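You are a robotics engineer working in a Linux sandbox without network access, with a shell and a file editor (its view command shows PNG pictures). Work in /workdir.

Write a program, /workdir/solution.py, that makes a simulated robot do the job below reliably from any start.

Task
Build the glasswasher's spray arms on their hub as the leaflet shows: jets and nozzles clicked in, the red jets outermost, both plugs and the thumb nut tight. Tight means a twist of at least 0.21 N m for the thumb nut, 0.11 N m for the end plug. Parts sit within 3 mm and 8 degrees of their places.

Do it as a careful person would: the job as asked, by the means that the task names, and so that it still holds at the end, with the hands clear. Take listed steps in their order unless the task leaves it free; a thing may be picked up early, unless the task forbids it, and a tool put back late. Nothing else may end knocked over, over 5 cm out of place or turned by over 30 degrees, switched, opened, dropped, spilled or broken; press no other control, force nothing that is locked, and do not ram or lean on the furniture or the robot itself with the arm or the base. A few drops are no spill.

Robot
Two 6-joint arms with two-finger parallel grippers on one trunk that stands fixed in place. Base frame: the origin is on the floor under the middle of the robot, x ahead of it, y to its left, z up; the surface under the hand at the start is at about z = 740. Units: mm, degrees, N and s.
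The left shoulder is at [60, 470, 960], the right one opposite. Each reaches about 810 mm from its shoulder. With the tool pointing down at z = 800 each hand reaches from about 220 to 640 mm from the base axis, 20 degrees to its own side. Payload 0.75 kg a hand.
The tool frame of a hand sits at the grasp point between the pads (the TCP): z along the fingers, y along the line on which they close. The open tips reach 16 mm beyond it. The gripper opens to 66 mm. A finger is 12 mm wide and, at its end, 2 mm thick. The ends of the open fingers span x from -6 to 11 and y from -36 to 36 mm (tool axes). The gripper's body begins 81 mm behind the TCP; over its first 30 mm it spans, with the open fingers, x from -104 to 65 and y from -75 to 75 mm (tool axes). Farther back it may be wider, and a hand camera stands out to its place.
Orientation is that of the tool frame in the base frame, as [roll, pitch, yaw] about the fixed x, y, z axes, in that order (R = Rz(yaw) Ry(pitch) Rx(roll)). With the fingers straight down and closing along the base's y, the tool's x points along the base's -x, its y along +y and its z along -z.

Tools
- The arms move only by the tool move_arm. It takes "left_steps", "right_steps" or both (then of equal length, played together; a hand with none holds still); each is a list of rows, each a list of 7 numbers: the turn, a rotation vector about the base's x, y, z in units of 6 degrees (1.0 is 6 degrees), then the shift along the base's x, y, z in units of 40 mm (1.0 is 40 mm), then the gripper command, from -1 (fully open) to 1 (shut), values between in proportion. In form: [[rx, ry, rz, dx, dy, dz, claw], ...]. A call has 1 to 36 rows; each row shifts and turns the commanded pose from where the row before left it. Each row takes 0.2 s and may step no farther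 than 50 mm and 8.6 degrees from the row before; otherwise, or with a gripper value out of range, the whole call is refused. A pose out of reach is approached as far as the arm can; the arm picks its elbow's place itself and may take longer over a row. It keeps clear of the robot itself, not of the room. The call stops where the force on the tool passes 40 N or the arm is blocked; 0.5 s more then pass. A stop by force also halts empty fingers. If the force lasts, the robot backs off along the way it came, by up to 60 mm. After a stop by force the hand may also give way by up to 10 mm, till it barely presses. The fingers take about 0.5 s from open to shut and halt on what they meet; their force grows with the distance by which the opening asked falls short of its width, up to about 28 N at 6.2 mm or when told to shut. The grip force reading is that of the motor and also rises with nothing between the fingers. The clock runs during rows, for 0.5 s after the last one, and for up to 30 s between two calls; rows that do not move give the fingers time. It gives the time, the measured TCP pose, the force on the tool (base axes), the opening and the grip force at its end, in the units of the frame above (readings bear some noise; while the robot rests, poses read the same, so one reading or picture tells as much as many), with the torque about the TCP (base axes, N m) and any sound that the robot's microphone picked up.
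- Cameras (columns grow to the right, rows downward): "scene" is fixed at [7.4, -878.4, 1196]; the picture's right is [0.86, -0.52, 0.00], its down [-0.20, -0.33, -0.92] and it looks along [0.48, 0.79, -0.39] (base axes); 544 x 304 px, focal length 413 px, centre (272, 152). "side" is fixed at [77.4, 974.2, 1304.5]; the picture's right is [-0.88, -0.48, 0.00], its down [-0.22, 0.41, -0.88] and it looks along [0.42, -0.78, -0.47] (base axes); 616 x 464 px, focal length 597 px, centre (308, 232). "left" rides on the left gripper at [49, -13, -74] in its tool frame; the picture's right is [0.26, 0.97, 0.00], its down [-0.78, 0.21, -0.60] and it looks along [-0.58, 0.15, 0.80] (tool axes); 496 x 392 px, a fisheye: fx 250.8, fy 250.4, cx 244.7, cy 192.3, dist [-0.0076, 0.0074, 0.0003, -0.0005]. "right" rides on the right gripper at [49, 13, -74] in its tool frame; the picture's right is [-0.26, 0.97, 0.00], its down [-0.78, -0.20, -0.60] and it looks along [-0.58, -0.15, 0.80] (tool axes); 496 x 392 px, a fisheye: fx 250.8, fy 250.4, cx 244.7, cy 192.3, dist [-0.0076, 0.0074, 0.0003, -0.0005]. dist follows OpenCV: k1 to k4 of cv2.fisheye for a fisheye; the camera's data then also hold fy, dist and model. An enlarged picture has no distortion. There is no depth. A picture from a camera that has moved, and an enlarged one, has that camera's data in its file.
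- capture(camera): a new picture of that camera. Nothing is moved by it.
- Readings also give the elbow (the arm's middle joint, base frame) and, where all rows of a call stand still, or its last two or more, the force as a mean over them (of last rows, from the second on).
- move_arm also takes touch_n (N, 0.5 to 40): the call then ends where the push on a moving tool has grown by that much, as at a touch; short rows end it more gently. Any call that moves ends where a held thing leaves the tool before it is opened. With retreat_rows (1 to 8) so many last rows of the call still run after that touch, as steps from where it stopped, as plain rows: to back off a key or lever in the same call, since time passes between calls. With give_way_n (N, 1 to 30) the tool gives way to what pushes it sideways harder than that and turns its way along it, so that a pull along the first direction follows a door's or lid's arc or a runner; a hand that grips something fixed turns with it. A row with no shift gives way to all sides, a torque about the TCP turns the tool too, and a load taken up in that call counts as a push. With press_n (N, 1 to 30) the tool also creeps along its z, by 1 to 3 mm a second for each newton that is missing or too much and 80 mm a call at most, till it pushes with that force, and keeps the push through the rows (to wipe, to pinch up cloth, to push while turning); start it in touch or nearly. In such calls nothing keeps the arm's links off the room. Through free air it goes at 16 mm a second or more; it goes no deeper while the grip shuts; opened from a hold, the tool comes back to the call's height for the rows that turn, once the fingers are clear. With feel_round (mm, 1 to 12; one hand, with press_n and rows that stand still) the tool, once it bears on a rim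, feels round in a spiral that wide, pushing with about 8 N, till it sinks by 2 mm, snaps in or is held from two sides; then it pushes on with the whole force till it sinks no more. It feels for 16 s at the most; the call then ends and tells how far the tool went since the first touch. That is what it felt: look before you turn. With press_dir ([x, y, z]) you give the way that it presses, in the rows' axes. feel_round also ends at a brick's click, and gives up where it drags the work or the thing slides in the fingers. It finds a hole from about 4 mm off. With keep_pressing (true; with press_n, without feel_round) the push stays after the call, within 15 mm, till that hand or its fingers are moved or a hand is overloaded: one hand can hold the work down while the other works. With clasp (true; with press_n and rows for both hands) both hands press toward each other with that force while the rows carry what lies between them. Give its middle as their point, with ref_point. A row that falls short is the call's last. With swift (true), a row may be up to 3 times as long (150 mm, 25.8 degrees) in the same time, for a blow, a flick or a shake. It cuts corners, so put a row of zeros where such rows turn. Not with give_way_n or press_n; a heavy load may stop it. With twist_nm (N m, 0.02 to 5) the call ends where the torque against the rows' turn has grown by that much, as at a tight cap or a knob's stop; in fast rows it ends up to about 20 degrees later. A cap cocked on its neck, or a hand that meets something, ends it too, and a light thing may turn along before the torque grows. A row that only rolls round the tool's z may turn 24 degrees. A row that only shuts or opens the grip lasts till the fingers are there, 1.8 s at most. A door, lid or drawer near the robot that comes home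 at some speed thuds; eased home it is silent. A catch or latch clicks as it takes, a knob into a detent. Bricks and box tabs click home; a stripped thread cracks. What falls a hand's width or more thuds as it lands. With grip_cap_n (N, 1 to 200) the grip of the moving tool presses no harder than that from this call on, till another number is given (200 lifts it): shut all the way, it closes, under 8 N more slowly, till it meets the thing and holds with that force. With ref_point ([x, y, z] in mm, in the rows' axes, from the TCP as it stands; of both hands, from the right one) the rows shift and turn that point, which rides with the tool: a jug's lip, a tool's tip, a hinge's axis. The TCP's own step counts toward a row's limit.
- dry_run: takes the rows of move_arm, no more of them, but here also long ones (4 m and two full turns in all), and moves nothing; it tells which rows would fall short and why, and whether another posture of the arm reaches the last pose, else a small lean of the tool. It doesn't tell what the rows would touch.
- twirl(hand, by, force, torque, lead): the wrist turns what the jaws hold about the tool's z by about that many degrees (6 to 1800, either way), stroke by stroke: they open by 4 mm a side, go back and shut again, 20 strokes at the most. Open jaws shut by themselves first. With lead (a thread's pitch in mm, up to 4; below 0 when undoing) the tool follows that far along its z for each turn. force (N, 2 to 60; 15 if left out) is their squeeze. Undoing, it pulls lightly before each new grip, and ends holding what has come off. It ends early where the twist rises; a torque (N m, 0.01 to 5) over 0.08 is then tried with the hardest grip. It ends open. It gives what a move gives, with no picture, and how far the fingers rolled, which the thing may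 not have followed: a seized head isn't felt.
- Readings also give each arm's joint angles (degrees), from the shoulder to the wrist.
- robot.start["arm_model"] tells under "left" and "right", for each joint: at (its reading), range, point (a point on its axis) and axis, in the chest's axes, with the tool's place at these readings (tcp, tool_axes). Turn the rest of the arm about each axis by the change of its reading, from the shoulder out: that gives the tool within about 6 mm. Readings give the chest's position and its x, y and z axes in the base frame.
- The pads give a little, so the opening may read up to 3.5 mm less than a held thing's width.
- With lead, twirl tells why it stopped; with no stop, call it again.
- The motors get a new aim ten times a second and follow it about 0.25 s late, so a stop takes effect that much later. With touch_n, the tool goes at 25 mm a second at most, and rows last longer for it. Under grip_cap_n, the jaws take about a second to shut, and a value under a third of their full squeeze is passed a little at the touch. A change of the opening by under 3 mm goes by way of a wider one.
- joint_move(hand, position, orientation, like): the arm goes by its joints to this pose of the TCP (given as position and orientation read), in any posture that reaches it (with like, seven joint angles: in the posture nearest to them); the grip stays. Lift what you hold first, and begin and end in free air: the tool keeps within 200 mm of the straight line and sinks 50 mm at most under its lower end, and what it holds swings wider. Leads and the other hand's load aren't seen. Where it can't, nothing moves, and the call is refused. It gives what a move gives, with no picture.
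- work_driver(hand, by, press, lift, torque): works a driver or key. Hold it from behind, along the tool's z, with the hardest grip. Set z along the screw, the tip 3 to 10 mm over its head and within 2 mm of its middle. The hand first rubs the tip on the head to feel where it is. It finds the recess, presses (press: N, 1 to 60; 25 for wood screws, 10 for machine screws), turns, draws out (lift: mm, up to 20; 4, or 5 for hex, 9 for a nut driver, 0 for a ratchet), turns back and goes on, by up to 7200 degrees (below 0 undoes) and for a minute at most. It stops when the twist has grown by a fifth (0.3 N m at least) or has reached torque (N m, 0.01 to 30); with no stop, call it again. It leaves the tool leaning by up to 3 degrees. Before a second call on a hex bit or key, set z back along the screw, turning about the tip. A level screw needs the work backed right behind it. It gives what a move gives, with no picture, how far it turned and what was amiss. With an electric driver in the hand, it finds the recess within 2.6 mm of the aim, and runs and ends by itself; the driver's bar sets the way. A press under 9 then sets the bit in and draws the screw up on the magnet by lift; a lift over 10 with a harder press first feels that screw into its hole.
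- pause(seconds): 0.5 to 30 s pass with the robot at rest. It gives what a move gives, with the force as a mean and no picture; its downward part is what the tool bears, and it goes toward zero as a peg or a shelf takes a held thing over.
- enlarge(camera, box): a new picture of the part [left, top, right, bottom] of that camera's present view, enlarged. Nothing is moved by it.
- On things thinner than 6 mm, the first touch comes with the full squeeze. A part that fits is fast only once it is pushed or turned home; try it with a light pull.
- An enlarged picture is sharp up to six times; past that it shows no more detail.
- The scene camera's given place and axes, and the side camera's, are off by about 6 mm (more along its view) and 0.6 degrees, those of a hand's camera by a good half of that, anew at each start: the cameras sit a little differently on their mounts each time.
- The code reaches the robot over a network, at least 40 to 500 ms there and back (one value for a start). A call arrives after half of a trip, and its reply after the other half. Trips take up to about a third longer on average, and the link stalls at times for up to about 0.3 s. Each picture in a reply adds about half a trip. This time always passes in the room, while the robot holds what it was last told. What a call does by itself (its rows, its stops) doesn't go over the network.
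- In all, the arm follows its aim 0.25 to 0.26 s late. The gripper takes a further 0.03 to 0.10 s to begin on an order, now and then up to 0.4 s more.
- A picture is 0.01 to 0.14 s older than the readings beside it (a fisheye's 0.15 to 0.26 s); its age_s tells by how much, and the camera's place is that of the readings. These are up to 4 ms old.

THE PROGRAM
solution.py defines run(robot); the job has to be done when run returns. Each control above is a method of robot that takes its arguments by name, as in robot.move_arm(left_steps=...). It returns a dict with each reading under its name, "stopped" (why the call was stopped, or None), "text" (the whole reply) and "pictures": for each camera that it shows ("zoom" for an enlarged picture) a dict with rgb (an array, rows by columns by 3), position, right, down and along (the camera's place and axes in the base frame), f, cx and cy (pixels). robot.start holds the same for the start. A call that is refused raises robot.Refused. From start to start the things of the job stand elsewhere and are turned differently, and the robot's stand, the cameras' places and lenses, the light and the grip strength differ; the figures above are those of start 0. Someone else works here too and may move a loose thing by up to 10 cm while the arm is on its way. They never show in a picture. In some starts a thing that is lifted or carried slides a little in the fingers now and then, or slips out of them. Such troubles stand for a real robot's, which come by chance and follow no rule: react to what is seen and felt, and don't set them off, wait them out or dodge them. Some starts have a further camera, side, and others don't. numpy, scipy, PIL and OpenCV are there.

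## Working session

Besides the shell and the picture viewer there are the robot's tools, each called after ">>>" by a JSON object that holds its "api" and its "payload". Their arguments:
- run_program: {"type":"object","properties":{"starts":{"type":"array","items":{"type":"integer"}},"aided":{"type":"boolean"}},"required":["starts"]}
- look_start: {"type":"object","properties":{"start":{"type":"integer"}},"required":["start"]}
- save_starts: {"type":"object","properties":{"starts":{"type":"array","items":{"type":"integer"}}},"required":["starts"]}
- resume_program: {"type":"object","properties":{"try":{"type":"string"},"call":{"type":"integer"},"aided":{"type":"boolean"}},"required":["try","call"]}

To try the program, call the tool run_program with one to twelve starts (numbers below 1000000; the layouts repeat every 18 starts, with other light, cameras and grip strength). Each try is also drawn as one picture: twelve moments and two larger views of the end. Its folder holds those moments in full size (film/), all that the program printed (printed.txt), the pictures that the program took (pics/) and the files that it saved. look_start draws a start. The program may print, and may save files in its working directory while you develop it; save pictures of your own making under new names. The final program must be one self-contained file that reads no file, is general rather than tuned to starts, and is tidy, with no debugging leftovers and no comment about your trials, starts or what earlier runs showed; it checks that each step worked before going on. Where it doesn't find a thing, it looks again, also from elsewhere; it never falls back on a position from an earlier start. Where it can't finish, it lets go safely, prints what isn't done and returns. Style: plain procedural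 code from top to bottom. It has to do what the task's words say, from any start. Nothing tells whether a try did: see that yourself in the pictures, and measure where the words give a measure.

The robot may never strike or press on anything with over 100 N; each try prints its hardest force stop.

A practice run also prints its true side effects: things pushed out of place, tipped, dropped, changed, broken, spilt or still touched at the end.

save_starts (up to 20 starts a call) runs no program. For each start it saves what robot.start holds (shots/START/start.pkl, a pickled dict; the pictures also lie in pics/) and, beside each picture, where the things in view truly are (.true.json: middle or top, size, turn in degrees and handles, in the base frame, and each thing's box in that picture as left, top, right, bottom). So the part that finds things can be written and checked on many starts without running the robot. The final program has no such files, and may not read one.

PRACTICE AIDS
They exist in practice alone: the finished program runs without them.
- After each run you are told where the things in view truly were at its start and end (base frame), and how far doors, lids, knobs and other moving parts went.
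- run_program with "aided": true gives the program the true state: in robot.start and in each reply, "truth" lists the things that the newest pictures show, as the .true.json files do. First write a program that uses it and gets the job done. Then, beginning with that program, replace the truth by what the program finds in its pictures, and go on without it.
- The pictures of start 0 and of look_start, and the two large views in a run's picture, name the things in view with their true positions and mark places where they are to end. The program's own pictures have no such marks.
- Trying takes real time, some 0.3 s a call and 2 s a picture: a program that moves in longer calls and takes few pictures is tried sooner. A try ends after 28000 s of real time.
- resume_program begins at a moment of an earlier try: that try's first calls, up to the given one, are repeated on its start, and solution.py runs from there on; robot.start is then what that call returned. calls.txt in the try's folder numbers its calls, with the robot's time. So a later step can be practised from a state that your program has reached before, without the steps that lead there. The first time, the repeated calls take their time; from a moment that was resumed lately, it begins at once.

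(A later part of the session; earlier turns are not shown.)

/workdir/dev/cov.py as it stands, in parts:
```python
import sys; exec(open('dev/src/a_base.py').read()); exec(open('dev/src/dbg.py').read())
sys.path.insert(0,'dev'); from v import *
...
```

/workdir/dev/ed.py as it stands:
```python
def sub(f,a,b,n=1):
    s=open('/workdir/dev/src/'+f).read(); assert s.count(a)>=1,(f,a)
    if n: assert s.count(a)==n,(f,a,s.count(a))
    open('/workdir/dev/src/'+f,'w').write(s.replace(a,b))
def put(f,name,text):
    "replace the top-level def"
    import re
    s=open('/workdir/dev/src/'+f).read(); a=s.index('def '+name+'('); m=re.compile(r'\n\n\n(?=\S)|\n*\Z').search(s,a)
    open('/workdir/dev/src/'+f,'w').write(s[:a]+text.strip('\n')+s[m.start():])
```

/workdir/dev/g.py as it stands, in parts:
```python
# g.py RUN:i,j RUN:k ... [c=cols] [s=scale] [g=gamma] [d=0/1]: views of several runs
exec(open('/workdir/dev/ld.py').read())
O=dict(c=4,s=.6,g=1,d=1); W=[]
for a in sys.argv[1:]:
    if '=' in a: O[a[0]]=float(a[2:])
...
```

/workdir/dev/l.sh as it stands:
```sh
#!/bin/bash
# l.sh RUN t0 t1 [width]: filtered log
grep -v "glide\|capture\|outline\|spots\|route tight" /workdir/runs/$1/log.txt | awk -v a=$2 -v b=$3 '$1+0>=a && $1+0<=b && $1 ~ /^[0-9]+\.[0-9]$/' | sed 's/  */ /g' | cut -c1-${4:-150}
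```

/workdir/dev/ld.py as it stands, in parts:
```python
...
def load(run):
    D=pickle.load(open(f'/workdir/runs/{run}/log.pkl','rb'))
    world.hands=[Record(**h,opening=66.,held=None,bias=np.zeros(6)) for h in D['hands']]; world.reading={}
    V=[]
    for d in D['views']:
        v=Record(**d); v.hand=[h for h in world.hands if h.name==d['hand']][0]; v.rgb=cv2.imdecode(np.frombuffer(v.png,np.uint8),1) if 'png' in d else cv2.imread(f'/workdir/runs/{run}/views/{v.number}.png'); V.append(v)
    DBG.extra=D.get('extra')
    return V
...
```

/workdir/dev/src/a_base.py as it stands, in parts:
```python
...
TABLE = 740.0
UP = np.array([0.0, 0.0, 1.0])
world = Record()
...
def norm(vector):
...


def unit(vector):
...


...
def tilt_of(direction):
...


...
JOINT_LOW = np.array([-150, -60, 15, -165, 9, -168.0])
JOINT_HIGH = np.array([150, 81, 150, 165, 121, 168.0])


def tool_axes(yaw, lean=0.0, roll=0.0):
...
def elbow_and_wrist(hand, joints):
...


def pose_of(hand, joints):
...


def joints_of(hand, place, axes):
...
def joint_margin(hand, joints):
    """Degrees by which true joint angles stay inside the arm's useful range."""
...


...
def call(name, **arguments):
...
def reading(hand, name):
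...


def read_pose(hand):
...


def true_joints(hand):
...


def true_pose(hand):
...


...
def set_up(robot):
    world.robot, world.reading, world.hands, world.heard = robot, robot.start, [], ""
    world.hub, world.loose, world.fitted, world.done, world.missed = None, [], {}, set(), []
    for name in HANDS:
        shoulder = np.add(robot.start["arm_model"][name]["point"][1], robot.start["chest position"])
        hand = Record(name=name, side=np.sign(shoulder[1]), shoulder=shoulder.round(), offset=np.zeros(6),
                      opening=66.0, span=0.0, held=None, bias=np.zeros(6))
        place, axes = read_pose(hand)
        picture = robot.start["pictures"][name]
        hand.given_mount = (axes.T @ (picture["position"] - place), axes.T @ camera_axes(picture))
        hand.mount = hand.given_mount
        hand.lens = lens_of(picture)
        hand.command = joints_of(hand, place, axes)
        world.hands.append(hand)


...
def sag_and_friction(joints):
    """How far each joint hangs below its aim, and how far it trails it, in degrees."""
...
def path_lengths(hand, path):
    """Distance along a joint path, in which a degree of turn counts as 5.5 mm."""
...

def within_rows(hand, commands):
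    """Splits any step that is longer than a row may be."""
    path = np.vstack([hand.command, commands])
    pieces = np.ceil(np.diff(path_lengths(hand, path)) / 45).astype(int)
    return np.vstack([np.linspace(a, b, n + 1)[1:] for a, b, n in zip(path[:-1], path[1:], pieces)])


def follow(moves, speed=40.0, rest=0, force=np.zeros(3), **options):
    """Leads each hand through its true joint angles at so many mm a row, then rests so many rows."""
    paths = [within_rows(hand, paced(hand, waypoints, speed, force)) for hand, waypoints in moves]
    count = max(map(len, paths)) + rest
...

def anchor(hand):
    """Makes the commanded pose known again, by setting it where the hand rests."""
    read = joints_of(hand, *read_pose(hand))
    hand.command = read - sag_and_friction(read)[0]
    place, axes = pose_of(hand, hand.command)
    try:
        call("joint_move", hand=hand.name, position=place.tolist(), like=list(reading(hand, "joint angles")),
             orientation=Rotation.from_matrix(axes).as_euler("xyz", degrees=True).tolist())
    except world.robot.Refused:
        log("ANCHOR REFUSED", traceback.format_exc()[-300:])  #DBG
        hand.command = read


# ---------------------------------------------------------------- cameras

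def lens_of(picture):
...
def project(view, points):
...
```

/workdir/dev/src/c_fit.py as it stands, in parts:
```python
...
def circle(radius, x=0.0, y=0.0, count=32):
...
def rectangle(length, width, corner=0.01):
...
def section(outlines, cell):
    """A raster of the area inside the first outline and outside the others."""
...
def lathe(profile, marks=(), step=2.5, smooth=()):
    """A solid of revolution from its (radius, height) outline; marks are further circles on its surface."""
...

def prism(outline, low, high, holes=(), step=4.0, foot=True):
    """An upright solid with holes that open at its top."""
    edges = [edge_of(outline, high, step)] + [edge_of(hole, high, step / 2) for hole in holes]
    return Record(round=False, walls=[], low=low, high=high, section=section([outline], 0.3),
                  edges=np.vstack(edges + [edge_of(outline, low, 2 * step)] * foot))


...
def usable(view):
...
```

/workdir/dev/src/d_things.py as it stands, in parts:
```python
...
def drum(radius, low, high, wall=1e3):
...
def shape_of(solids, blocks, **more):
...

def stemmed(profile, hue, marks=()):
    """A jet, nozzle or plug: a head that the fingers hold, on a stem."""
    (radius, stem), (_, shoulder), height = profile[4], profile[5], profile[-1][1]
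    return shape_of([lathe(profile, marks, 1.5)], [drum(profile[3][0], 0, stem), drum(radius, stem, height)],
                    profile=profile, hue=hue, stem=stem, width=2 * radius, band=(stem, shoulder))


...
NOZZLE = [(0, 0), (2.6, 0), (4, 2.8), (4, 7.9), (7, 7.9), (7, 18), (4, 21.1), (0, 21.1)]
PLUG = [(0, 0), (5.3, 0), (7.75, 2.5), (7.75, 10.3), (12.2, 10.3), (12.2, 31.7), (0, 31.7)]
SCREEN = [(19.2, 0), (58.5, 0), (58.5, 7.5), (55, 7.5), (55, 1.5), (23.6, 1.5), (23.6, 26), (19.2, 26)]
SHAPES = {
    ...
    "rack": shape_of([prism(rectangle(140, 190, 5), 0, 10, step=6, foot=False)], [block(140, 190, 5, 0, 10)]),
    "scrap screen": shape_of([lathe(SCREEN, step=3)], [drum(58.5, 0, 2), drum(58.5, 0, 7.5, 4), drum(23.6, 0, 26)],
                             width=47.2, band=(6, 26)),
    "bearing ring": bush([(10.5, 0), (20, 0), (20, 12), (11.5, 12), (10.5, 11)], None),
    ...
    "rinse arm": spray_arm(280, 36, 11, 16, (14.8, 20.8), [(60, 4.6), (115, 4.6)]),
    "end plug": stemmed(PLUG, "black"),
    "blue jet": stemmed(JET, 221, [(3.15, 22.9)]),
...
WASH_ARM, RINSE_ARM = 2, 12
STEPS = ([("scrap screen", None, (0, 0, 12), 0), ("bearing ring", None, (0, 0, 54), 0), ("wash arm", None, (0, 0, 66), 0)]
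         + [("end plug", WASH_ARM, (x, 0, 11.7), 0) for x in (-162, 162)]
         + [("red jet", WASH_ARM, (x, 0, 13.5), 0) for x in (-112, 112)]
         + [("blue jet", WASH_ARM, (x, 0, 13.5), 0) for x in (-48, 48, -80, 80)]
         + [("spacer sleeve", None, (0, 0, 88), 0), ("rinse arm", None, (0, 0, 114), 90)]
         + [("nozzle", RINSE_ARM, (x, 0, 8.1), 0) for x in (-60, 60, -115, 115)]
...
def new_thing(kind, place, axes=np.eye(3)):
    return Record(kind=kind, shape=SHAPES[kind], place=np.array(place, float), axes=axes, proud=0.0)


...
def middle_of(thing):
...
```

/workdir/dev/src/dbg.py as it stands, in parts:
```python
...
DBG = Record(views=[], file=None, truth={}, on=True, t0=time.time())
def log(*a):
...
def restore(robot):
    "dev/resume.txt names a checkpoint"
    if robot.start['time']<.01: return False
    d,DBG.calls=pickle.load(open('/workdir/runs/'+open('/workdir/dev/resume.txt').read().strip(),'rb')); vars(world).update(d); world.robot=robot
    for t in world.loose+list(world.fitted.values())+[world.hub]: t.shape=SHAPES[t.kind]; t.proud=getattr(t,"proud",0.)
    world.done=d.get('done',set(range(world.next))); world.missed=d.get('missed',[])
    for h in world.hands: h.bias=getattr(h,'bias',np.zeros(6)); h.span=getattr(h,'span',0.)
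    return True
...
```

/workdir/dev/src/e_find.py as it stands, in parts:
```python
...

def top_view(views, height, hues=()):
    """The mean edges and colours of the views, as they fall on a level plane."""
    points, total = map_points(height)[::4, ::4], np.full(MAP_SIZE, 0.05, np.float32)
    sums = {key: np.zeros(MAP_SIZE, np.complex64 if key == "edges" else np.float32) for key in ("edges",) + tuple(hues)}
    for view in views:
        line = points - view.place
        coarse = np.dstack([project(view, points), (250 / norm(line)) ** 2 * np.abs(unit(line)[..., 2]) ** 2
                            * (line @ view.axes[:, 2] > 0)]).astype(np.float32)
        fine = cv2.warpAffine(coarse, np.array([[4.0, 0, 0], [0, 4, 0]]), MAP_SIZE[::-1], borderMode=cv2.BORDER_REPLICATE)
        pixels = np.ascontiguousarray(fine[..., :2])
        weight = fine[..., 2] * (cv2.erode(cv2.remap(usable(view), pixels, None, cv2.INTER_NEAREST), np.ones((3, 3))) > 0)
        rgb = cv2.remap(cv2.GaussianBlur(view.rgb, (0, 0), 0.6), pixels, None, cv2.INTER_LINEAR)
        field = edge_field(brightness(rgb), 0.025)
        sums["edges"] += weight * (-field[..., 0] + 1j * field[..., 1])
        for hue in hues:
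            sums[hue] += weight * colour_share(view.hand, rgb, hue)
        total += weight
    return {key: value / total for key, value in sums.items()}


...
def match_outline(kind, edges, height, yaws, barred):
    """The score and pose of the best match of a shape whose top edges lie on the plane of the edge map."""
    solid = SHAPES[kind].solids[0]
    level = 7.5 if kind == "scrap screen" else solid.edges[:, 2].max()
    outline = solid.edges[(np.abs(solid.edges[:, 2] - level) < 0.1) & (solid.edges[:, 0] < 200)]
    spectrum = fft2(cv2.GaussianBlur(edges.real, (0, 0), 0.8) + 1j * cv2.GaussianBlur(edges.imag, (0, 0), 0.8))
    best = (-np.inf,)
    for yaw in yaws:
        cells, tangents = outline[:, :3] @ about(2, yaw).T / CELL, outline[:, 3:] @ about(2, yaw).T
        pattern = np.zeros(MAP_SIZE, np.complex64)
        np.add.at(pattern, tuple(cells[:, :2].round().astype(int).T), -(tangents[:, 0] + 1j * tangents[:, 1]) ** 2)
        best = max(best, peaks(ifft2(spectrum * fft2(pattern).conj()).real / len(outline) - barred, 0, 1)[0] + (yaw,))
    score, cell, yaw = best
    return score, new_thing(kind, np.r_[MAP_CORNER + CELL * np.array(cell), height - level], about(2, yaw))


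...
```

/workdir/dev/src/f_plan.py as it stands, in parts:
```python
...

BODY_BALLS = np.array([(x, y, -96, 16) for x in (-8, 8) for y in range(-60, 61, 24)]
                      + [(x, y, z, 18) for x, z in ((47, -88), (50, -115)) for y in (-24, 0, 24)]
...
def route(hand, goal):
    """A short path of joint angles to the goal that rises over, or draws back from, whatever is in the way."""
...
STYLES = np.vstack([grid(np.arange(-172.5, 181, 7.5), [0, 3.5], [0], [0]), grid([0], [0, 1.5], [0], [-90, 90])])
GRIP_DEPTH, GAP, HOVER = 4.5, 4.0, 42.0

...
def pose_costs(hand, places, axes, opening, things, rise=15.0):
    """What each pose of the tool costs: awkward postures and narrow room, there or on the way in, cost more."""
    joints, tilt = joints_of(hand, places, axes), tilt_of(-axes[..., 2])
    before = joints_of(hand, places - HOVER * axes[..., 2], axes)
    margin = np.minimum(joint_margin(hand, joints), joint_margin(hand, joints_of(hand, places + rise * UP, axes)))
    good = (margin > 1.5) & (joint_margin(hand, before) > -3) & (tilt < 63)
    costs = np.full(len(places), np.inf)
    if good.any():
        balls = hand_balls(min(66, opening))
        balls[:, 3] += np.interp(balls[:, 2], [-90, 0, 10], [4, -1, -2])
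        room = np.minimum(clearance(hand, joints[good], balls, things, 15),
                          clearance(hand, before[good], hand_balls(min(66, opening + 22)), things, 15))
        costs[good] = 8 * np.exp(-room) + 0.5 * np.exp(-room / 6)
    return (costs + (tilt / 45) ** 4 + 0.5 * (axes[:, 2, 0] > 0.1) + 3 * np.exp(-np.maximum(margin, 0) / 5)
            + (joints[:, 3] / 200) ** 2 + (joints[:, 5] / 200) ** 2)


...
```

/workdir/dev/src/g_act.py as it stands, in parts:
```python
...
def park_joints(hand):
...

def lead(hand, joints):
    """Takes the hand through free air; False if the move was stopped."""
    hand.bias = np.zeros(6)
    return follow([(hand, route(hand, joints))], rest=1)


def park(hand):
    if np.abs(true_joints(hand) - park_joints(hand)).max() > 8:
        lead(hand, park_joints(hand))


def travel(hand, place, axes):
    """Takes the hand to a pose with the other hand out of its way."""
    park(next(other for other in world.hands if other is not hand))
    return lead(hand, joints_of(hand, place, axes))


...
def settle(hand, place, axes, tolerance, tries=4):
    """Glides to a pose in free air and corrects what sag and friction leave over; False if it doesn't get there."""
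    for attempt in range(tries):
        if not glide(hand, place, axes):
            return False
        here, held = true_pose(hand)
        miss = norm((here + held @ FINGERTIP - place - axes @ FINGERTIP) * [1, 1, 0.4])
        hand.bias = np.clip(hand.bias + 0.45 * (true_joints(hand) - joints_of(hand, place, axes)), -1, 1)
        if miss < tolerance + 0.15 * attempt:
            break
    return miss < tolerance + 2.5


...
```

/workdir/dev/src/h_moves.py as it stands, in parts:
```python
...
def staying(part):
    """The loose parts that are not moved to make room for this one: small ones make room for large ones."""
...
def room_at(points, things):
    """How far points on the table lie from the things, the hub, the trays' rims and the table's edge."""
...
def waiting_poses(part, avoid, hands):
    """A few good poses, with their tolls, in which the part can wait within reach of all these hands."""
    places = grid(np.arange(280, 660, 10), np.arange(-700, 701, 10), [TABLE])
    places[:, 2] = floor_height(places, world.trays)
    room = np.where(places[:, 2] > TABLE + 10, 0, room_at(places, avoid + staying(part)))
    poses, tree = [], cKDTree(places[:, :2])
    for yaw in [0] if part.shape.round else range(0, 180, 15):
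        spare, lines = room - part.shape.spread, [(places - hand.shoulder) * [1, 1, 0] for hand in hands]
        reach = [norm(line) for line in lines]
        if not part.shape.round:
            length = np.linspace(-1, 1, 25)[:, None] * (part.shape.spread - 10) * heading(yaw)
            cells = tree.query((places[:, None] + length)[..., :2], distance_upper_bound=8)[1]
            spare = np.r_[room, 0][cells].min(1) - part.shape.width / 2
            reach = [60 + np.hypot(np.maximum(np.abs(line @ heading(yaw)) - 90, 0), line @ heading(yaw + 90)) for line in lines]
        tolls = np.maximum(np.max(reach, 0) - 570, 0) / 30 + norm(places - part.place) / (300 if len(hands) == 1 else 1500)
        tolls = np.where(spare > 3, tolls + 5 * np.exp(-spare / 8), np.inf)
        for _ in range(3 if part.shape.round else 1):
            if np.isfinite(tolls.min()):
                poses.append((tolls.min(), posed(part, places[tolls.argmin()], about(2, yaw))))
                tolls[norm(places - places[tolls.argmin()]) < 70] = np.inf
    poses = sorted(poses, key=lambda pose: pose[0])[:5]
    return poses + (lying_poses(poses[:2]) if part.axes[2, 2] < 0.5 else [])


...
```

```bash
cd /workdir; dev/l.sh 028_start23 1018 1300 150 | grep -v "held v" | head -60; echo; dev/l.sh 028_start23 1805 1935 150
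```

```text
1027.2 inspect red jet v 306 [310.1 31.9 737.4] d [ 0.1 1.9 -2.6] tilt 0.28 sup 0.8 0.85
1032.0 grip 16.2 33.4
1036.1 carrier v 308 [445.6 104.1 803.3] d [ 1.2 3.1 -0.7] [ 0.8 -1.1 -0.3] sup 0.7 469
1039.2 at 0 0 [-0.1 -0.8 4.3] [-1.2 -3.2 6.2]
1040.1 at 0 3 [ 0.2 -1.9 4. ] [ 0.6 0. 11.9]
1043.3 at 0 3 wiggle [ 0.4 -1.6 4.2] [-3.2 -5. 10. ]
1043.3 carrier v 311 [446.3 103.7 802.4] d [-2.1 5.3 -1.4] [ 1.9 -1.1 -0.9] sup 0.69 428
1043.3 entered? [ 0.3 -1.9 4.4] tilt 0.29
1044.8 at 0 6 [ 0.8 -2.4 3.6] [ 1.8 0.9 18.1]
1044.8 carrier v 314 [446.6 103.9 802.4] d [-1.8 5.4 -1.4] [ 2.2 -1.1 -0.8] sup 0.68 426
1044.8 entered? [ 0.8 -2.5 3.8] tilt 0.67
1046.3 at 0 8 [ 0.9 -1.1 3.5] [-2.5 -2.4 19.6]
1046.3 carrier v 317 [445.5 103.8 802.5] d [-2.9 5.3 -1.4] [ 2.3 -1. -1.3] sup 0.68 423
1046.3 entered? [ 1. -0.7 3.6] tilt 0.36
1047.6 at 0 11 [ 1.1 -0.7 3.1] [ 0.6 -0.7 25.5]
1047.6 carrier v 320 [446.5 103.9 802.3] d [-1.9 5.5 -1.5] [ 2.4 -1.1 -1.4] sup 0.68 422
1047.6 entered? [ 1.1 -1. 3.2] tilt 0.5
1052.0 carrier v 322 [445.1 104.1 804.7] d [-3.3 5.7 0.8] [ 0.5 -1. -0.9] sup 0.72 484
1052.0 seated? 5 v 324 [ 2. -1.1 9.3] tilt 0.06 sup 0.76
1052.0 LEG 5 red jet [449.7 -11.9 822.5] right [15. 3.5 60. 0. ] to [448.2 -13.6 817.3] cost 0.53
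1053.7 inspect red jet v 325 [449.5 -11.3 826.2] d [-0.2 0.6 3.7] tilt 0.29 sup 0.74 0.83
1053.7 carrier v 326 [445.5 103.9 803.7] d [-2.9 5.5 -0.1] [ 0.2 -0.9 -1.1] sup 0.69 485
1053.7 seated? 5 v 328 [ 2. -1. 9.3] tilt 0.07 sup 0.75
1058.0 grip 16.5 33.0
1060.9 carrier v 330 [445.8 103.4 802.7] d [-2.6 4.9 -1.2] [-0.2 -1.1 -1.2] sup 0.69 486
1065.5 at 0 0 [ 1.9 -1.9 5.1] [ 0.1 -0.8 5.6]
1066.5 at 0 3 [ 2.2 -1.9 4.3] [ 2. 0.9 10.1]
1069.6 at 0 3 wiggle [ 2. -1.3 4.4] [-3. -5.2 8.4]
1069.6 carrier v 333 [446.5 103.9 802.4] d [-1.9 5.4 -1.4] [ 1.7 -1.2 -1.4] sup 0.67 440
1069.6 entered? [ 1.9 -1.1 4.6] tilt 0.65
1071.1 at 0 6 [ 1.9 -1.5 3.9] [-1. -0.7 14.2]
1071.1 carrier v 336 [446.4 103.6 802.4] d [-2. 5.2 -1.4] [ 2. -1.1 -1.3] sup 0.68 440
1071.1 entered? [ 1.6 -1.5 3.9] tilt 0.31
1072.7 at 0 8 [ 1.5 -2.2 3.7] [ 0. 0.6 16.2]
1072.7 carrier v 339 [446.7 103.7 802.3] d [-1.7 5.3 -1.5] [ 2. -1.1 -1.1] sup 0.68 441
1072.7 entered? [ 1.6 -2.3 3.7] tilt 0.42
1074.2 at 0 11 [ 1. -1.3 3.9] [ 4. 3.9 16.7]
1074.2 carrier v 342 [446.3 103.8 802.5] d [-2.1 5.3 -1.4] [ 2.1 -1.1 -1.5] sup 0.67 437
1074.2 entered? [ 1.5 -1.1 3.6] tilt 0.52
1078.6 carrier v 344 [445.6 103.9 803.3] d [-2.8 5.4 -0.6] [ 0. -0.9 -1. ] sup 0.68 519
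1078.6 seated? 5 v 346 [ 2. -1. 8.8] tilt 0.05 sup 0.76
1078.6 LEG 5 red jet [449.2 -11.8 821.7] right [15. 3.5 60. 0. ] to [448.2 -13.6 817.3] cost 0.54
1080.3 inspect red jet v 347 [449.5 -11.5 826. ] d [0.3 0.2 4.3] tilt 0.33 sup 0.75 0.82
1080.3 carrier v 348 [445.7 103.9 802.6] d [-2.7 5.4 -1.3] [ 0.1 -1. -1. ] sup 0.71 501
1080.3 seated? 5 v 350 [ 1.9 -1.2 9.2] tilt 0.08 sup 0.77
1085.5 grip 16.5 33.4
1087.8 carrier v 352 [445.6 103.7 803.7] d [-2.8 5.3 -0.2] [ 0. -1.3 -1.2] sup 0.7 493
1092.1 at 0 0 [ 0.3 -2.7 4.7] [-0.7 0.1 7.1]
1093.1 at 0 3 [ 0.3 -3.5 3.9] [-3.3 -3.7 11.9]
1096.5 at 0 3 wiggle [ 0.6 -2.5 4.1] [-3.5 -3.9 10.3]
1096.5 carrier v 355 [446.8 103.9 802.5] d [-1.6 5.4 -1.3] [ 1.9 -1.2 -0.8] sup 0.68 448
1096.5 entered? [ 0.7 -2.3 4.3] tilt 0.6
1098.1 at 0 6 [ 1.1 -3.1 3.8] [-2.5 -2.6 17.5]
1098.1 carrier v 358 [446.7 103.6 802.4] d [-1.7 5.2 -1.4] [ 2. -1.1 -0.5] sup 0.69 448
1098.1 entered? [ 0.7 -2.9 3.8] tilt 0.37
1099.6 at 0 8 [ 0.7 -3.3 3.7] [ 1.8 2.5 18.1]
1099.6 carrier v 361 [446.7 103.6 802.3] d [-1.7 5.1 -1.5] [ 2. -1. -0.4] sup 0.68 448
1099.6 entered? [ 0.8 -3.5 3.6] tilt 0.66
1101.3 at 0 11 [ 0.6 -2.9 3.2] [ 2.9 3.4 23.4]
1101.3 carrier v 364 [446.6 103.6 802.5] d [-1.8 5.2 -1.4] [ 2.3 -1. -0.6] sup 0.68 446

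1811.0 inspect thumb nut v 560 [510.2 258.4 737.6] d [ 0.2 -1.6 -2.4] tilt 0.4 sup 0.83 0.86
1817.3 grip 31.4 32.9
1820.5 move_arm stopped in row 7 (left hand): the held thing left the tool; the commanded pose is now the measured one {'stopped in row 7 (left hand)'
1821.3 LOST thumb nut [496.7 253.7 897.1]
1825.2 SURVEY
1882.9 LEG 18 thumb nut [508. 264. 740.] left [ 15. 0. 228. 0.] to [445. 101.3 876.8] cost 0.68
1902.5 inspect thumb nut v 583 [507.6 262.1 737.8] d [-0.4 -1.9 -2.2] tilt 0.41 sup 0.81 0.87
1907.3 grip 31.0 33.0
1913.9 held v 584 [-0. 0.8 0.3] [-0.3 0.1 0.1] sup 0.91
1913.9 carrier v 585 [444.8 101.7 737.8] d [-0.2 0.3 -1. ] [ 0.1 0.1 -0. ] sup 0.81 152
1918.3 at 3 0 [-0.2 -0.4 7.8] [-0.3 2.1 6.1]
1919.3 at 3 1.5 [-0.2 -0.5 7.9] [-3.1 4.7 10.4]
1922.6 at 3 1.5 wiggle [-0.2 -0.4 7.9] [-2.8 2.9 4.8]
1922.6 held v 587 [ 0. 0.2 -0.1] [ 0. 0.5 -0. ] sup 0.91
1922.6 carrier v 588 [445.4 101.8 738. ] d [0.6 0.1 0.2] [-0. -0.1 -0.1] sup 0.55 88
1922.6 entered? [-0.1 -0. 7.7] tilt 0.23
1922.6 thread start 90
1932.2 carrier v 590 [444.6 100.2 737.7] d [-0.8 -1.6 -0.3] [-0. -0. 0.1] sup 0.8 107
1932.2 seated? 18 v 592 [-0.1 -0.7 7.8] tilt 0.31 sup 0.81
1932.2 strokes 1.8 left [ 0. 0. 30. 0. 0. 0. -120. 0.]
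```

```bash
cd /workdir; grep -n "heard" runs/028_start20/log.txt | awk '{print $2,$3,$4,$5,$6}' | tail -8 | cut -c1-100; awk '$1>=2826 && $1<=2855' runs/028_start20/log.txt | grep glide | cut -c1-120; python3 dev/g.py 028_start20:304,564,568,572,575,578,581,586,592,287 c=5 s=.5
```

```text
move_arm {'heard': 'snap'}  
move_arm {'heard': 'snap'}  
move_arm {'heard': 'snap'}  
move_arm {'heard': 'snap'}  
move_arm {'heard': 'snap'}  
move_arm {'heard': 'snap'}  
move_arm {'heard': 'snap'}  
move_arm {'heard': 'snap'}  
2832.8       glide [-0.6 -1.  -0.1] F [ 0.4 -0.3 -2.8] 
2839.9       glide [ 0.4 -2.   1.4] F [0.5 0.5 2.1] 
2840.9       glide [ 0.5 -1.9  1.3] F [-2.8 -3.3  1. ] 
2842.0       glide [ 2.5 -0.4  1.2] F [-0.2 -1.5 -0.8] 
2843.5       glide [ 0.1 -2.  -0.1] F [ 0.4 -0.1  2.2] 
2844.5       glide [-0.4 -0.5 -0.2] F [-2.  -3.8 -1. ] 
2845.8       glide [-1.5 -0.2 -3.3] F [0.6 0.3 2.3] [-0. -0. -2.]
2846.9       glide [-2.1 -1.3 -3.4] F [-0.6  0.9  0.3] [-0. -0. -6.]
2848.1       glide [-2.5 -2.7 -5. ] F [-0.3  0.7  2. ] [ -0.  -0. -10.]
2849.3       glide [-3.3 -3.  -9.1] F [-1.   1.4  9.9] [ -0.  -0. -15.]
2852.3       glide [ 0.1  0.2 -0.1] F [ 0.9  0.6 -2.4] 
```

View /workdir/dev/o.png

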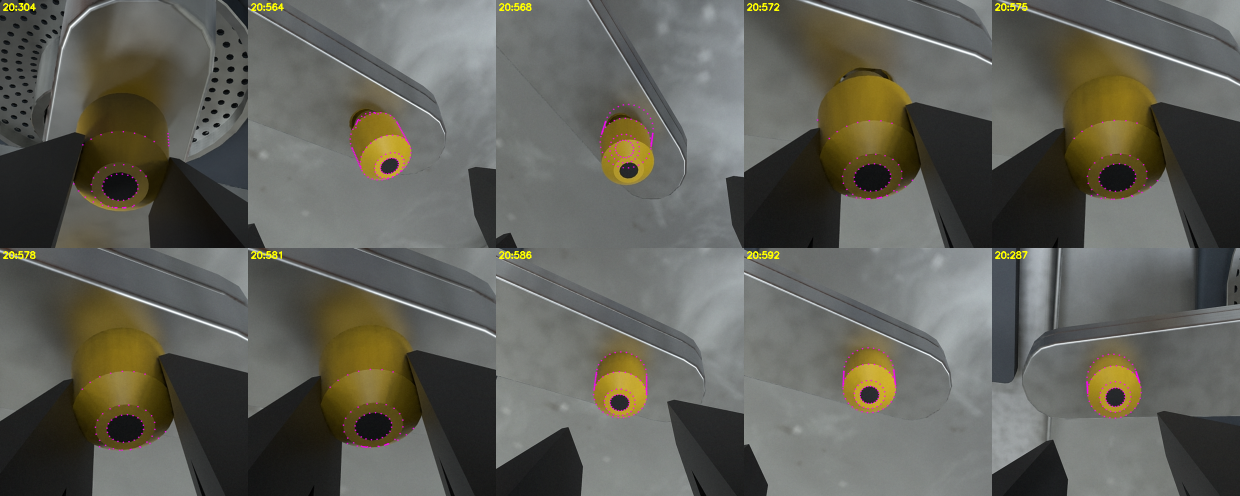

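```bash
cd /workdir; for s in 20 21 23; do grep "heard" runs/028_start$s/log.txt | awk '{printf "%s:%s ",$1,$4}'; echo; done; awk '$1>=1500 && $1<=1683' runs/028_start20/log.txt | grep -v glide | grep "LEG\|heard\|at \|CHECK" | cut -c1-130; ls runs/028_start20/film | tail -3
```

```text
1157.3:'snap'} 1188.6:'snap'} 1216.0:'snap'} 1244.7:'snap'} 1274.3:'snap'} 1306.1:'snap'} 1496.4:'snap'} 1560.4:'snap'} 1677.5:'snap'} 
705.7:'snap'} 738.8:'snap'} 775.3:'snap'} 809.5:'snap'} 849.1:'snap'} 915.4:'snap'} 1024.7:'snap'} 1066.7:'snap'} 1109.2:'snap'} 1179.9:'snap'} 
1192.2:'thud'} 1193.1:'snap'} 1378.4:'snap'} 1401.1:'snap'} 1460.1:'snap'} 1491.4:'snap'} 1547.1:'snap'} 1634.2:'snap'} 1669.8:'snap'} 1727.8:'snap'} 1767.8:'snap'} 
1501.2 CHECKPOINT 13 call 792
1501.2 LEG 14 nozzle [ 314. -558.  744.] right [0.  3.5 0.  0. ]  to [ 384.8 -172.8  862.7] cost 0.65
1507.0 LEG 14 nozzle [ 364. -606.  740.] right [  7.5   3.5 276.    0. ]  to [ 384.8 -172.8  862.7] cost 0.89
1525.6 LEG 14 nozzle [ 364.7 -608.1  740.1] right [  0.    3.5 276.    0. ]  to [ 384.8 -172.8  862.7] cost 0.75
1552.8     at 0 0  [ 0.3 -1.   3.3]  [-1.1 -0.6  6.1]
1553.9     at 0 3  [ 0.2 -0.3 -0. ]  [-0.2  1.2  7.4]
1556.9     at 0 3 wiggle [ 0.3 -0.1 -1. ]  [-4.4 -2.4  3.8]
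1560.4        move_arm  {'heard': 'snap'}
1560.4     at 0 6  [-0.2  0.  -1.6] snap [-1.5  0.   8. ]
1565.2 CHECKPOINT 14 call 827
1565.2 LEG None nozzle [331.4 -74.1 745.7] left [ 52.5   0.  348.    0. ]  to [330. -30. 740.] cost 8.37
1595.7 LEG None nozzle [332.1 -75.6 747.9] left [ 52.5   0.  348.    0. ]  to [330. -30. 740.] cost 8.23
1633.2 LEG 15 nozzle [329.8 -33.6 741.8] right [  0.    3.5 168.    0. ]  to [ 419.3 -344.6  864.8] cost 0.58
1669.5     at 0 0  [-0.5  0.4  2.1]  [-0.9 -0.9  5.1]
1670.6     at 0 3  [-0.3  0.4 -0.8]  [-0.3 -1.1  3.8]
1673.9     at 0 3 wiggle [-0.2  0.4 -1.5]  [-2.5 -1.3  2.6]
1677.5        move_arm  {'heard': 'snap'}
1677.5     at 0 6  [-0.5  0.7 -2.7] snap [2.1 0.7 8.8]
1682.2 CHECKPOINT 15 call 880
1682.2 LEG None nozzle [ 303.  -558.6  750.8] right [90.  0.  0.  0.]  to [322.5 -37.5 747. ] cost 10.67
09_2211s.png
10_2729s.png
11_3230s.png
```

```bash
cd /workdir; cp -r dev/src dev/src_028; cat > /tmp/e.py <<'E'
exec(open('/workdir/dev/ed.py').read())
# ---- base
sub('a_base.py','''JOINT_HIGH = np.array([150, 81, 150, 165, 121, 168.0])
''','''JOINT_HIGH = np.array([150, 81, 150, 165, 121, 168.0])
COMMAND_RANGE = (JOINT_LOW - 5, JOINT_HIGH + [5, -0.5, 5, 5, 4, 5])
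''')
sub('a_base.py','''    world.hub, world.loose, world.fitted, world.done, world.missed = None, [], {}, set(), []
''','''    world.hub, world.loose, world.fitted, world.done, world.missed = None, [], {}, set(), []
''')
sub('a_base.py','''opening=66.0, span=0.0, held=None, bias=np.zeros(6))''','''opening=66.0, span=0.0, held=None, bias=np.zeros(6), failures=[])''')
put('a_base.py','within_rows','''
def within_rows(hand, commands):
    """Keeps the commands inside the joints' range and splits any step that is longer than a row may be."""
    path = np.vstack([hand.command, np.clip(commands, *COMMAND_RANGE)])
    while True:
        pieces = np.ceil(np.diff(path_lengths(hand, path)) / 45).astype(int)
        if pieces.max() == 1:
            return path[1:]
        path = np.vstack([path[:1]] + [np.linspace(a, b, n + 1)[1:] for a, b, n in zip(path[:-1], path[1:], pieces)])
''')
put('a_base.py','anchor','''
def anchor(hand):
    """Makes the commanded pose known again, by setting it where the hand rests or, if that is refused, a little higher."""
    read = joints_of(hand, *read_pose(hand))
    for lift in (0, 1, 3, 8):
        hand.command = np.clip(read - sag_and_friction(read)[0], *COMMAND_RANGE) + lift * np.array([0, -1.5, 1.5, 0, 0, 0])
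        place, axes = pose_of(hand, hand.command)
        try:
            call("joint_move", hand=hand.name, position=place.tolist(), like=list(reading(hand, "joint angles")),
                 orientation=Rotation.from_matrix(axes).as_euler("xyz", degrees=True).tolist())
            return
        except world.robot.Refused:
            log("ANCHOR REFUSED", traceback.format_exc()[-100:])  #DBG
            hand.command = read
''')
# ---- shapes
sub('d_things.py','''def stemmed(profile, hue, marks=()):''','''def stemmed(profile, hue, marks=(), smooth=()):''')
sub('d_things.py','''[lathe(profile, marks, 1.5)]''','''[lathe(profile, marks, 1.5, smooth)]''')
sub('d_things.py','''PLUG = [(0, 0), (5.3, 0), (7.75, 2.5), (7.75, 10.3), (12.2, 10.3), (12.2, 31.7), (0, 31.7)]
SCREEN = [(19.2, 0), (58.5, 0), (58.5, 7.5), (55, 7.5), (55, 1.5), (23.6, 1.5), (23.6, 26), (19.2, 26)]''','''PLUG = [(0, 0), (5.3, 0), (7.75, 2.5), (7.75, 10.1), (12.35, 10.1), (12.3, 29.5), (11, 32), (0, 32)]
SCREEN = [(18.6, 0), (58.4, 0), (58.4, 8.3), (55.25, 8.3), (55.25, 0.5), (23.6, 0.5), (23.6, 26), (18.6, 26)]''')
sub('d_things.py','''stemmed(PLUG, "black")''','''stemmed(PLUG, "black", smooth=[5])''')
sub('d_things.py','''    "scrap screen": shape_of([lathe(SCREEN, step=3)], [drum(58.5, 0, 2), drum(58.5, 0, 7.5, 4), drum(23.6, 0, 26)],
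                             width=47.2, band=(6, 26)),''','''    "scrap screen": shape_of([lathe(SCREEN, step=3), veil(rectangle(35, 7) + [38, -3.6])],
                             [drum(58.5, 0, 2), drum(58.5, 0, 8.3, 4), drum(23.6, 0, 26)], width=47.2, band=(6, 26)),''')
sub('c_fit.py','''def prism(outline''','''def veil(profile):
    """A solid of revolution that shows no edges and only hides things, under a sheet too thin for that."""
    return Record(round=True, walls=[], section=section([profile], 0.15), edges=np.zeros((0, 6)))


def prism(outline''')
sub('e_find.py','level = 7.5 if','level = 8.3 if')
sub('d_things.py','(x, 0, 11.7)','(x, 0, 11.9)')
sub('d_things.py','axes=axes, proud=0.0)','axes=axes, proud=0.0, turned=0.0)')
# ---- ghosts
sub('e_find.py','''def top_view(views''','''def clear_of_work(view):
    """The usable part of a picture without the small parts up on the work, which would seem to lie on the table."""
    mask = usable(view).copy()
    for seat in map(seat_of, range(WASH_ARM, min(len(world.fitted) + 1, len(STEPS)))):
        line = middle_of(seat) - view.place
        if seat.shape.small and unit(line) @ view.axes[:, 2] > 0.3:
            radius = 1.2 * view.lens.focal[0] * (np.hypot(seat.shape.spread, seat.shape.middle) + 6) / norm(line)
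            cv2.circle(mask, tuple(project(view, middle_of(seat)).round().astype(int).tolist()), int(radius), 0, -1)
    return mask


def top_view(views''')
sub('e_find.py','''        weight = fine[..., 2] * (cv2.erode(cv2.remap(usable(view), pixels, None, cv2.INTER_NEAREST), np.ones((3, 3))) > 0)
''','''        clear = cv2.remap(clear_of_work(view), pixels, None, cv2.INTER_NEAREST)
        weight = fine[..., 2] * (cv2.erode(clear, np.ones((3, 3))) > 0)
''')
# ---- planning
sub('f_plan.py','''for x in (-8, 8) for y in range(-60, 61, 24)]''','''for x in (-22, -2, 16) for y in range(-60, 61, 24)]''')
sub('f_plan.py','''    """What each pose of the tool costs: awkward postures and narrow room, there or on the way in, cost more."""
    joints, tilt = joints_of(hand, places, axes), tilt_of(-axes[..., 2])
    before = joints_of(hand, places - HOVER * axes[..., 2], axes)
    margin = np.minimum(joint_margin(hand, joints), joint_margin(hand, joints_of(hand, places + rise * UP, axes)))
''','''    """What each pose of the tool costs: awkward postures, narrow room and poses that failed before cost more.

    Up on the work the arm has to keep some reach to spare, for corrections.
    """
    joints, tilt = joints_of(hand, places, axes), tilt_of(-axes[..., 2])
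    before = joints_of(hand, places - HOVER * axes[..., 2], axes)
    spare = SPARE_REACH * (places[:, 2:] > TABLE + 75) * unit(elbow_and_wrist(hand, joints)[1] - hand.shoulder)
    margin = np.min([joint_margin(hand, joints_of(hand, places + shift, axes)) for shift in (spare, rise * UP)], 0)
    margin = np.minimum(margin, joint_margin(hand, joints))
''')
sub('f_plan.py','''    return (costs + (tilt / 45) ** 4''','''    for place, failed in hand.failures:
        costs += 2.0 * (norm(places - place) < 35) * ((axes * failed).sum((1, 2)) > 2.75)
    return (costs + (tilt / 45) ** 4''')
sub('f_plan.py','GRIP_DEPTH, GAP, HOVER = 4.5, 4.0, 42.0','GRIP_DEPTH, GAP, HOVER, SPARE_REACH = 4.5, 4.0, 42.0, 9.0')
put('g_act.py','lead','''
def lead(hand, joints):
    """Takes the hand through free air; False if the move was stopped or the hand didn't get there."""
    hand.bias = np.zeros(6)
    for _ in range(2):
        if not follow([(hand, route(hand, joints))], rest=1):
            return False
        if norm(true_pose(hand)[0] - pose_of(hand, joints)[0]) < 20:
            return True
        log("STUCK", hand.name, true_joints(hand), joints)  #DBG
        anchor(hand)
    return False
''')
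put('g_act.py','park','''
def park(hand):
    """Takes the hand to its own side; False if it doesn't get there."""
    return np.abs(true_joints(hand) - park_joints(hand)).max() < 8 or lead(hand, park_joints(hand))
''')
sub('g_act.py','''    park(next(other for other in world.hands if other is not hand))
    return lead(hand, joints_of(hand, place, axes))''','''    return park(next(other for other in world.hands if other is not hand)) and lead(hand, joints_of(hand, place, axes))''')
sub('g_act.py','''    return miss < tolerance + 2.5
''','''    if miss > tolerance + 2.5:
        log("UNSETTLED", miss)  #DBG
        anchor(hand)
    return miss <= tolerance + 2.5
''')
sub('h_moves.py','''    room = np.where(places[:, 2] > TABLE + 10, 0, room_at(places, avoid + staying(part)))
''','''    unfit = places[:, 2] > TABLE + (6 if part.shape.hue == "black" else 10)  # the rack, and black on the dark mat
    room = np.where(unfit, 0, room_at(places, avoid + staying(part)))
''')
sub('dbg.py','t.proud=getattr(t,"proud",0.)','t.proud=getattr(t,"proud",0.); t.turned=getattr(t,"turned",0.)')
sub('dbg.py',"h.span=getattr(h,'span',0.)","h.span=getattr(h,'span',0.); h.failures=getattr(h,'failures',[])")
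E
python3 /tmp/e.py; sed -i 's/opening=66.,held=None,bias=np.zeros(6))/opening=66.,held=None,bias=np.zeros(6),failures=[],span=0.)/' dev/ld.py; cat dev/t_plan.py; dev/l.sh 028_start22 596 800 150 | head -50
```

```text
exec(open('dev/ld.py').read())
L=log
def nm(leg): return (f"{leg.hand.name[0]}{'S' if leg.slides else ''}{leg.grip[0]:.0f}{'+' if leg.grip[1] else ''}{'r' if leg.grip[3] else ''}" if hasattr(leg,'hand') else '')+f":{leg.cost:.0f}"
for s in map(int,sys.argv[1].split(',')):
    load(f'sv{s}'); cached_survey(s); t0=time.time(); log=lambda *a:0; site=choose_site(); o=f'{s} {world.hub.place[:2].round()} {bearing(world.hub.axes[:,0]):.0f} -> {site[:2].round()} c{site_costs(site[None])[0]:.1f} '; av=keep_out(site)
    for k in range(10):
        I=in_the_way(av)
        if not I: break
        leg=min((plan_way(part,None,av) for part in I),key=lambda l:l.cost); o+=f'{leg.part.kind[:4] if hasattr(leg,"part") else [p.kind for p in I]}/{nm(leg)} '
        if not np.isfinite(leg.cost): break
        move_to(leg.part,leg.goal)
    while norm(site-world.hub.place)>5:
        b=plan_hub_slide(site); o+=f'| {nm(b)} '
        if not np.isfinite(b.cost): break
        world.hub.place=b.goal.place
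    world.hub.place=site; av=keep_out(site); o+='\n    '
    for step in range(len(STEPS)):
      for k in range(6):
        seat=seat_of(step)
        leg,part=min(((plan_way(p,seat,av),p) for p in world.loose if p.kind==seat.kind),key=lambda a:a[0].cost)
        if leg.cost>4.5 or k or leg.goal is not seat: o+=('' if k else f' [{step}]')+nm(leg)
        if not np.isfinite(leg.cost) or leg.goal is seat: break
        move_to(leg.part,leg.goal); o+='>'
      world.loose=[t for t in world.loose if t is not part]; world.fitted[step]=seat
    print(o,'t%.0f'%(time.time()-t0),flush=True)
 608.1 inspect end plug v 88 [ 351.9 -143.8 752.9] d [-0.3 2. 2.2] tilt 93.79 sup 0.62 0.72
 608.1 LEG 4 end plug [ 351.9 -143.8 752.9] left [-60. 0. 264. 0.] to [382.6 259.5 818. ] cost 5.72
 616.9 inspect end plug v 89 [ 351.9 -143.2 753.4] d [-0. 0.7 0.5] tilt 93.82 sup 0.6 0.72
 622.5 grip 23.4 25.7
 631.3 held v 90 [-1.8 0.7 0.4] [0.1 0.2 0.2] sup 0.5
 631.3 carrier v 91 [400. 98. 803.8] d [ 1.6 -0.5 -0.4] [-0.8 -0.2 -0. ] sup 0.74 389
 636.8 at 3 0 [-0.2 -0.6 6. ] [-0.2 -0.2 5.6]
 637.7 at 3 1.5 [-0.4 -2.1 5.2] [-2.8 1.7 8.6]
 641.0 at 3 1.5 wiggle [-0.2 -4.1 6. ] [-2.2 0.4 3.3]
 641.0 held v 93 [-2.2 0.3 3.2] [ 0.4 -0.1 0.7] sup 0.46
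 641.0 carrier v 94 [400.1 96.9 804.6] d [ 0.1 -1. 0.8] [-2.3 -0.3 -1.8] sup 0.78 372
 641.0 entered? [-1.4 1.1 8.2] tilt 2.81
 647.2 at 3 4 wiggle [ 3.4 -3.9 3.4] [-3.9 2.7 6.7]
 647.2 held v 96 [ 3.8 0.7 12.3] [-0.2 20.7 -0.1] sup 0.57
 647.2 carrier v 97 [399.6 96.1 804.6] d [-0.4 -0.8 -0.1] [-0.8 0.7 -1.3] sup 0.74 408
 647.2 entered? [-8.4 1.2 2.5] tilt 19.8
 647.2 RETRY 4
 651.2 held v 99 [3. 0.7 2.8] [-0.7 7.1 -0.5] sup 0.58
 651.2 carrier v 100 [399.7 96.1 805.5] d [ 0.1 -0. 1. ] [1.5 0.5 0.2] sup 0.81 255
 657.0 at 3 0 [0.4 3.4 2.9] [1.2 0.5 2.4]
 657.9 at 3 1.5 [0.5 2.5 1.3] [-3.1 0.7 1.2]
 661.0 at 3 1.5 wiggle [0.2 3.2 0.7] [-3.4 0.6 1.2]
 661.0 held v 102 [ 1.8 -0. 2.5] [-0.5 4.8 -0.3] sup 0.76
 661.0 carrier v 103 [399.5 96.7 804.5] d [-0.2 0.6 -1.1] [-0.4 -0. 0.5] sup 0.85 215
 661.0 entered? [-3.4 1.7 1.8] tilt 4.32
 661.0 thread start 90
 670.9 carrier v 105 [400.1 96.7 804.2] d [ 0.6 0. -0.3] [ 0.5 0.2 -0.5] sup 0.75 228
 670.9 seated? 4 v 107 [0.5 2.5 3.8] tilt 2.1 sup 0.64
 670.9 strokes 1.83 left [ 0. 0. 40. 0. 0. 0. -110. 0.]
 675.2 carrier v 108 [399.7 97.8 805. ] d [-0.3 1. 0.9] [ 0.2 -0.3 -0.5] sup 0.76 224
 675.2 seated? 4 v 110 [1.1 1. 2. ] tilt 0.99 sup 0.23
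 675.2 LEG 4 end plug [390. 259.3 815.1] left [ 7.5 0. 228. 0. ] to [393.6 259.9 812.8] cost 0.2
 680.1 inspect end plug v 111 [395.2 253.2 813.3] d [ 5.2 -6.1 -1.9] tilt 19.92 sup 0.0 0.25
 683.5 inspect end plug v 112 [399.5 257.8 815.2] d [ 9.6 -1.5 0.1] tilt 23.18 sup 0.0 0.29
 683.5 SURVEY
 745.8 LEG None end plug [ 684. -552. 740.] right [ 22.5 0. 348. 0. ] to [290. -70. 740.] cost 5.03
 762.0 inspect end plug v 135 [ 666.8 -544.5 762.8] d [-17.2 7.5 22.8] tilt 91.57 sup 0.0 0.23
 765.1 inspect end plug v 136 [ 673.7 -559.9 742.6] d [-10.3 -7.9 2.6] tilt 36.66 sup 0.0 0.28
 765.1 SURVEY
```

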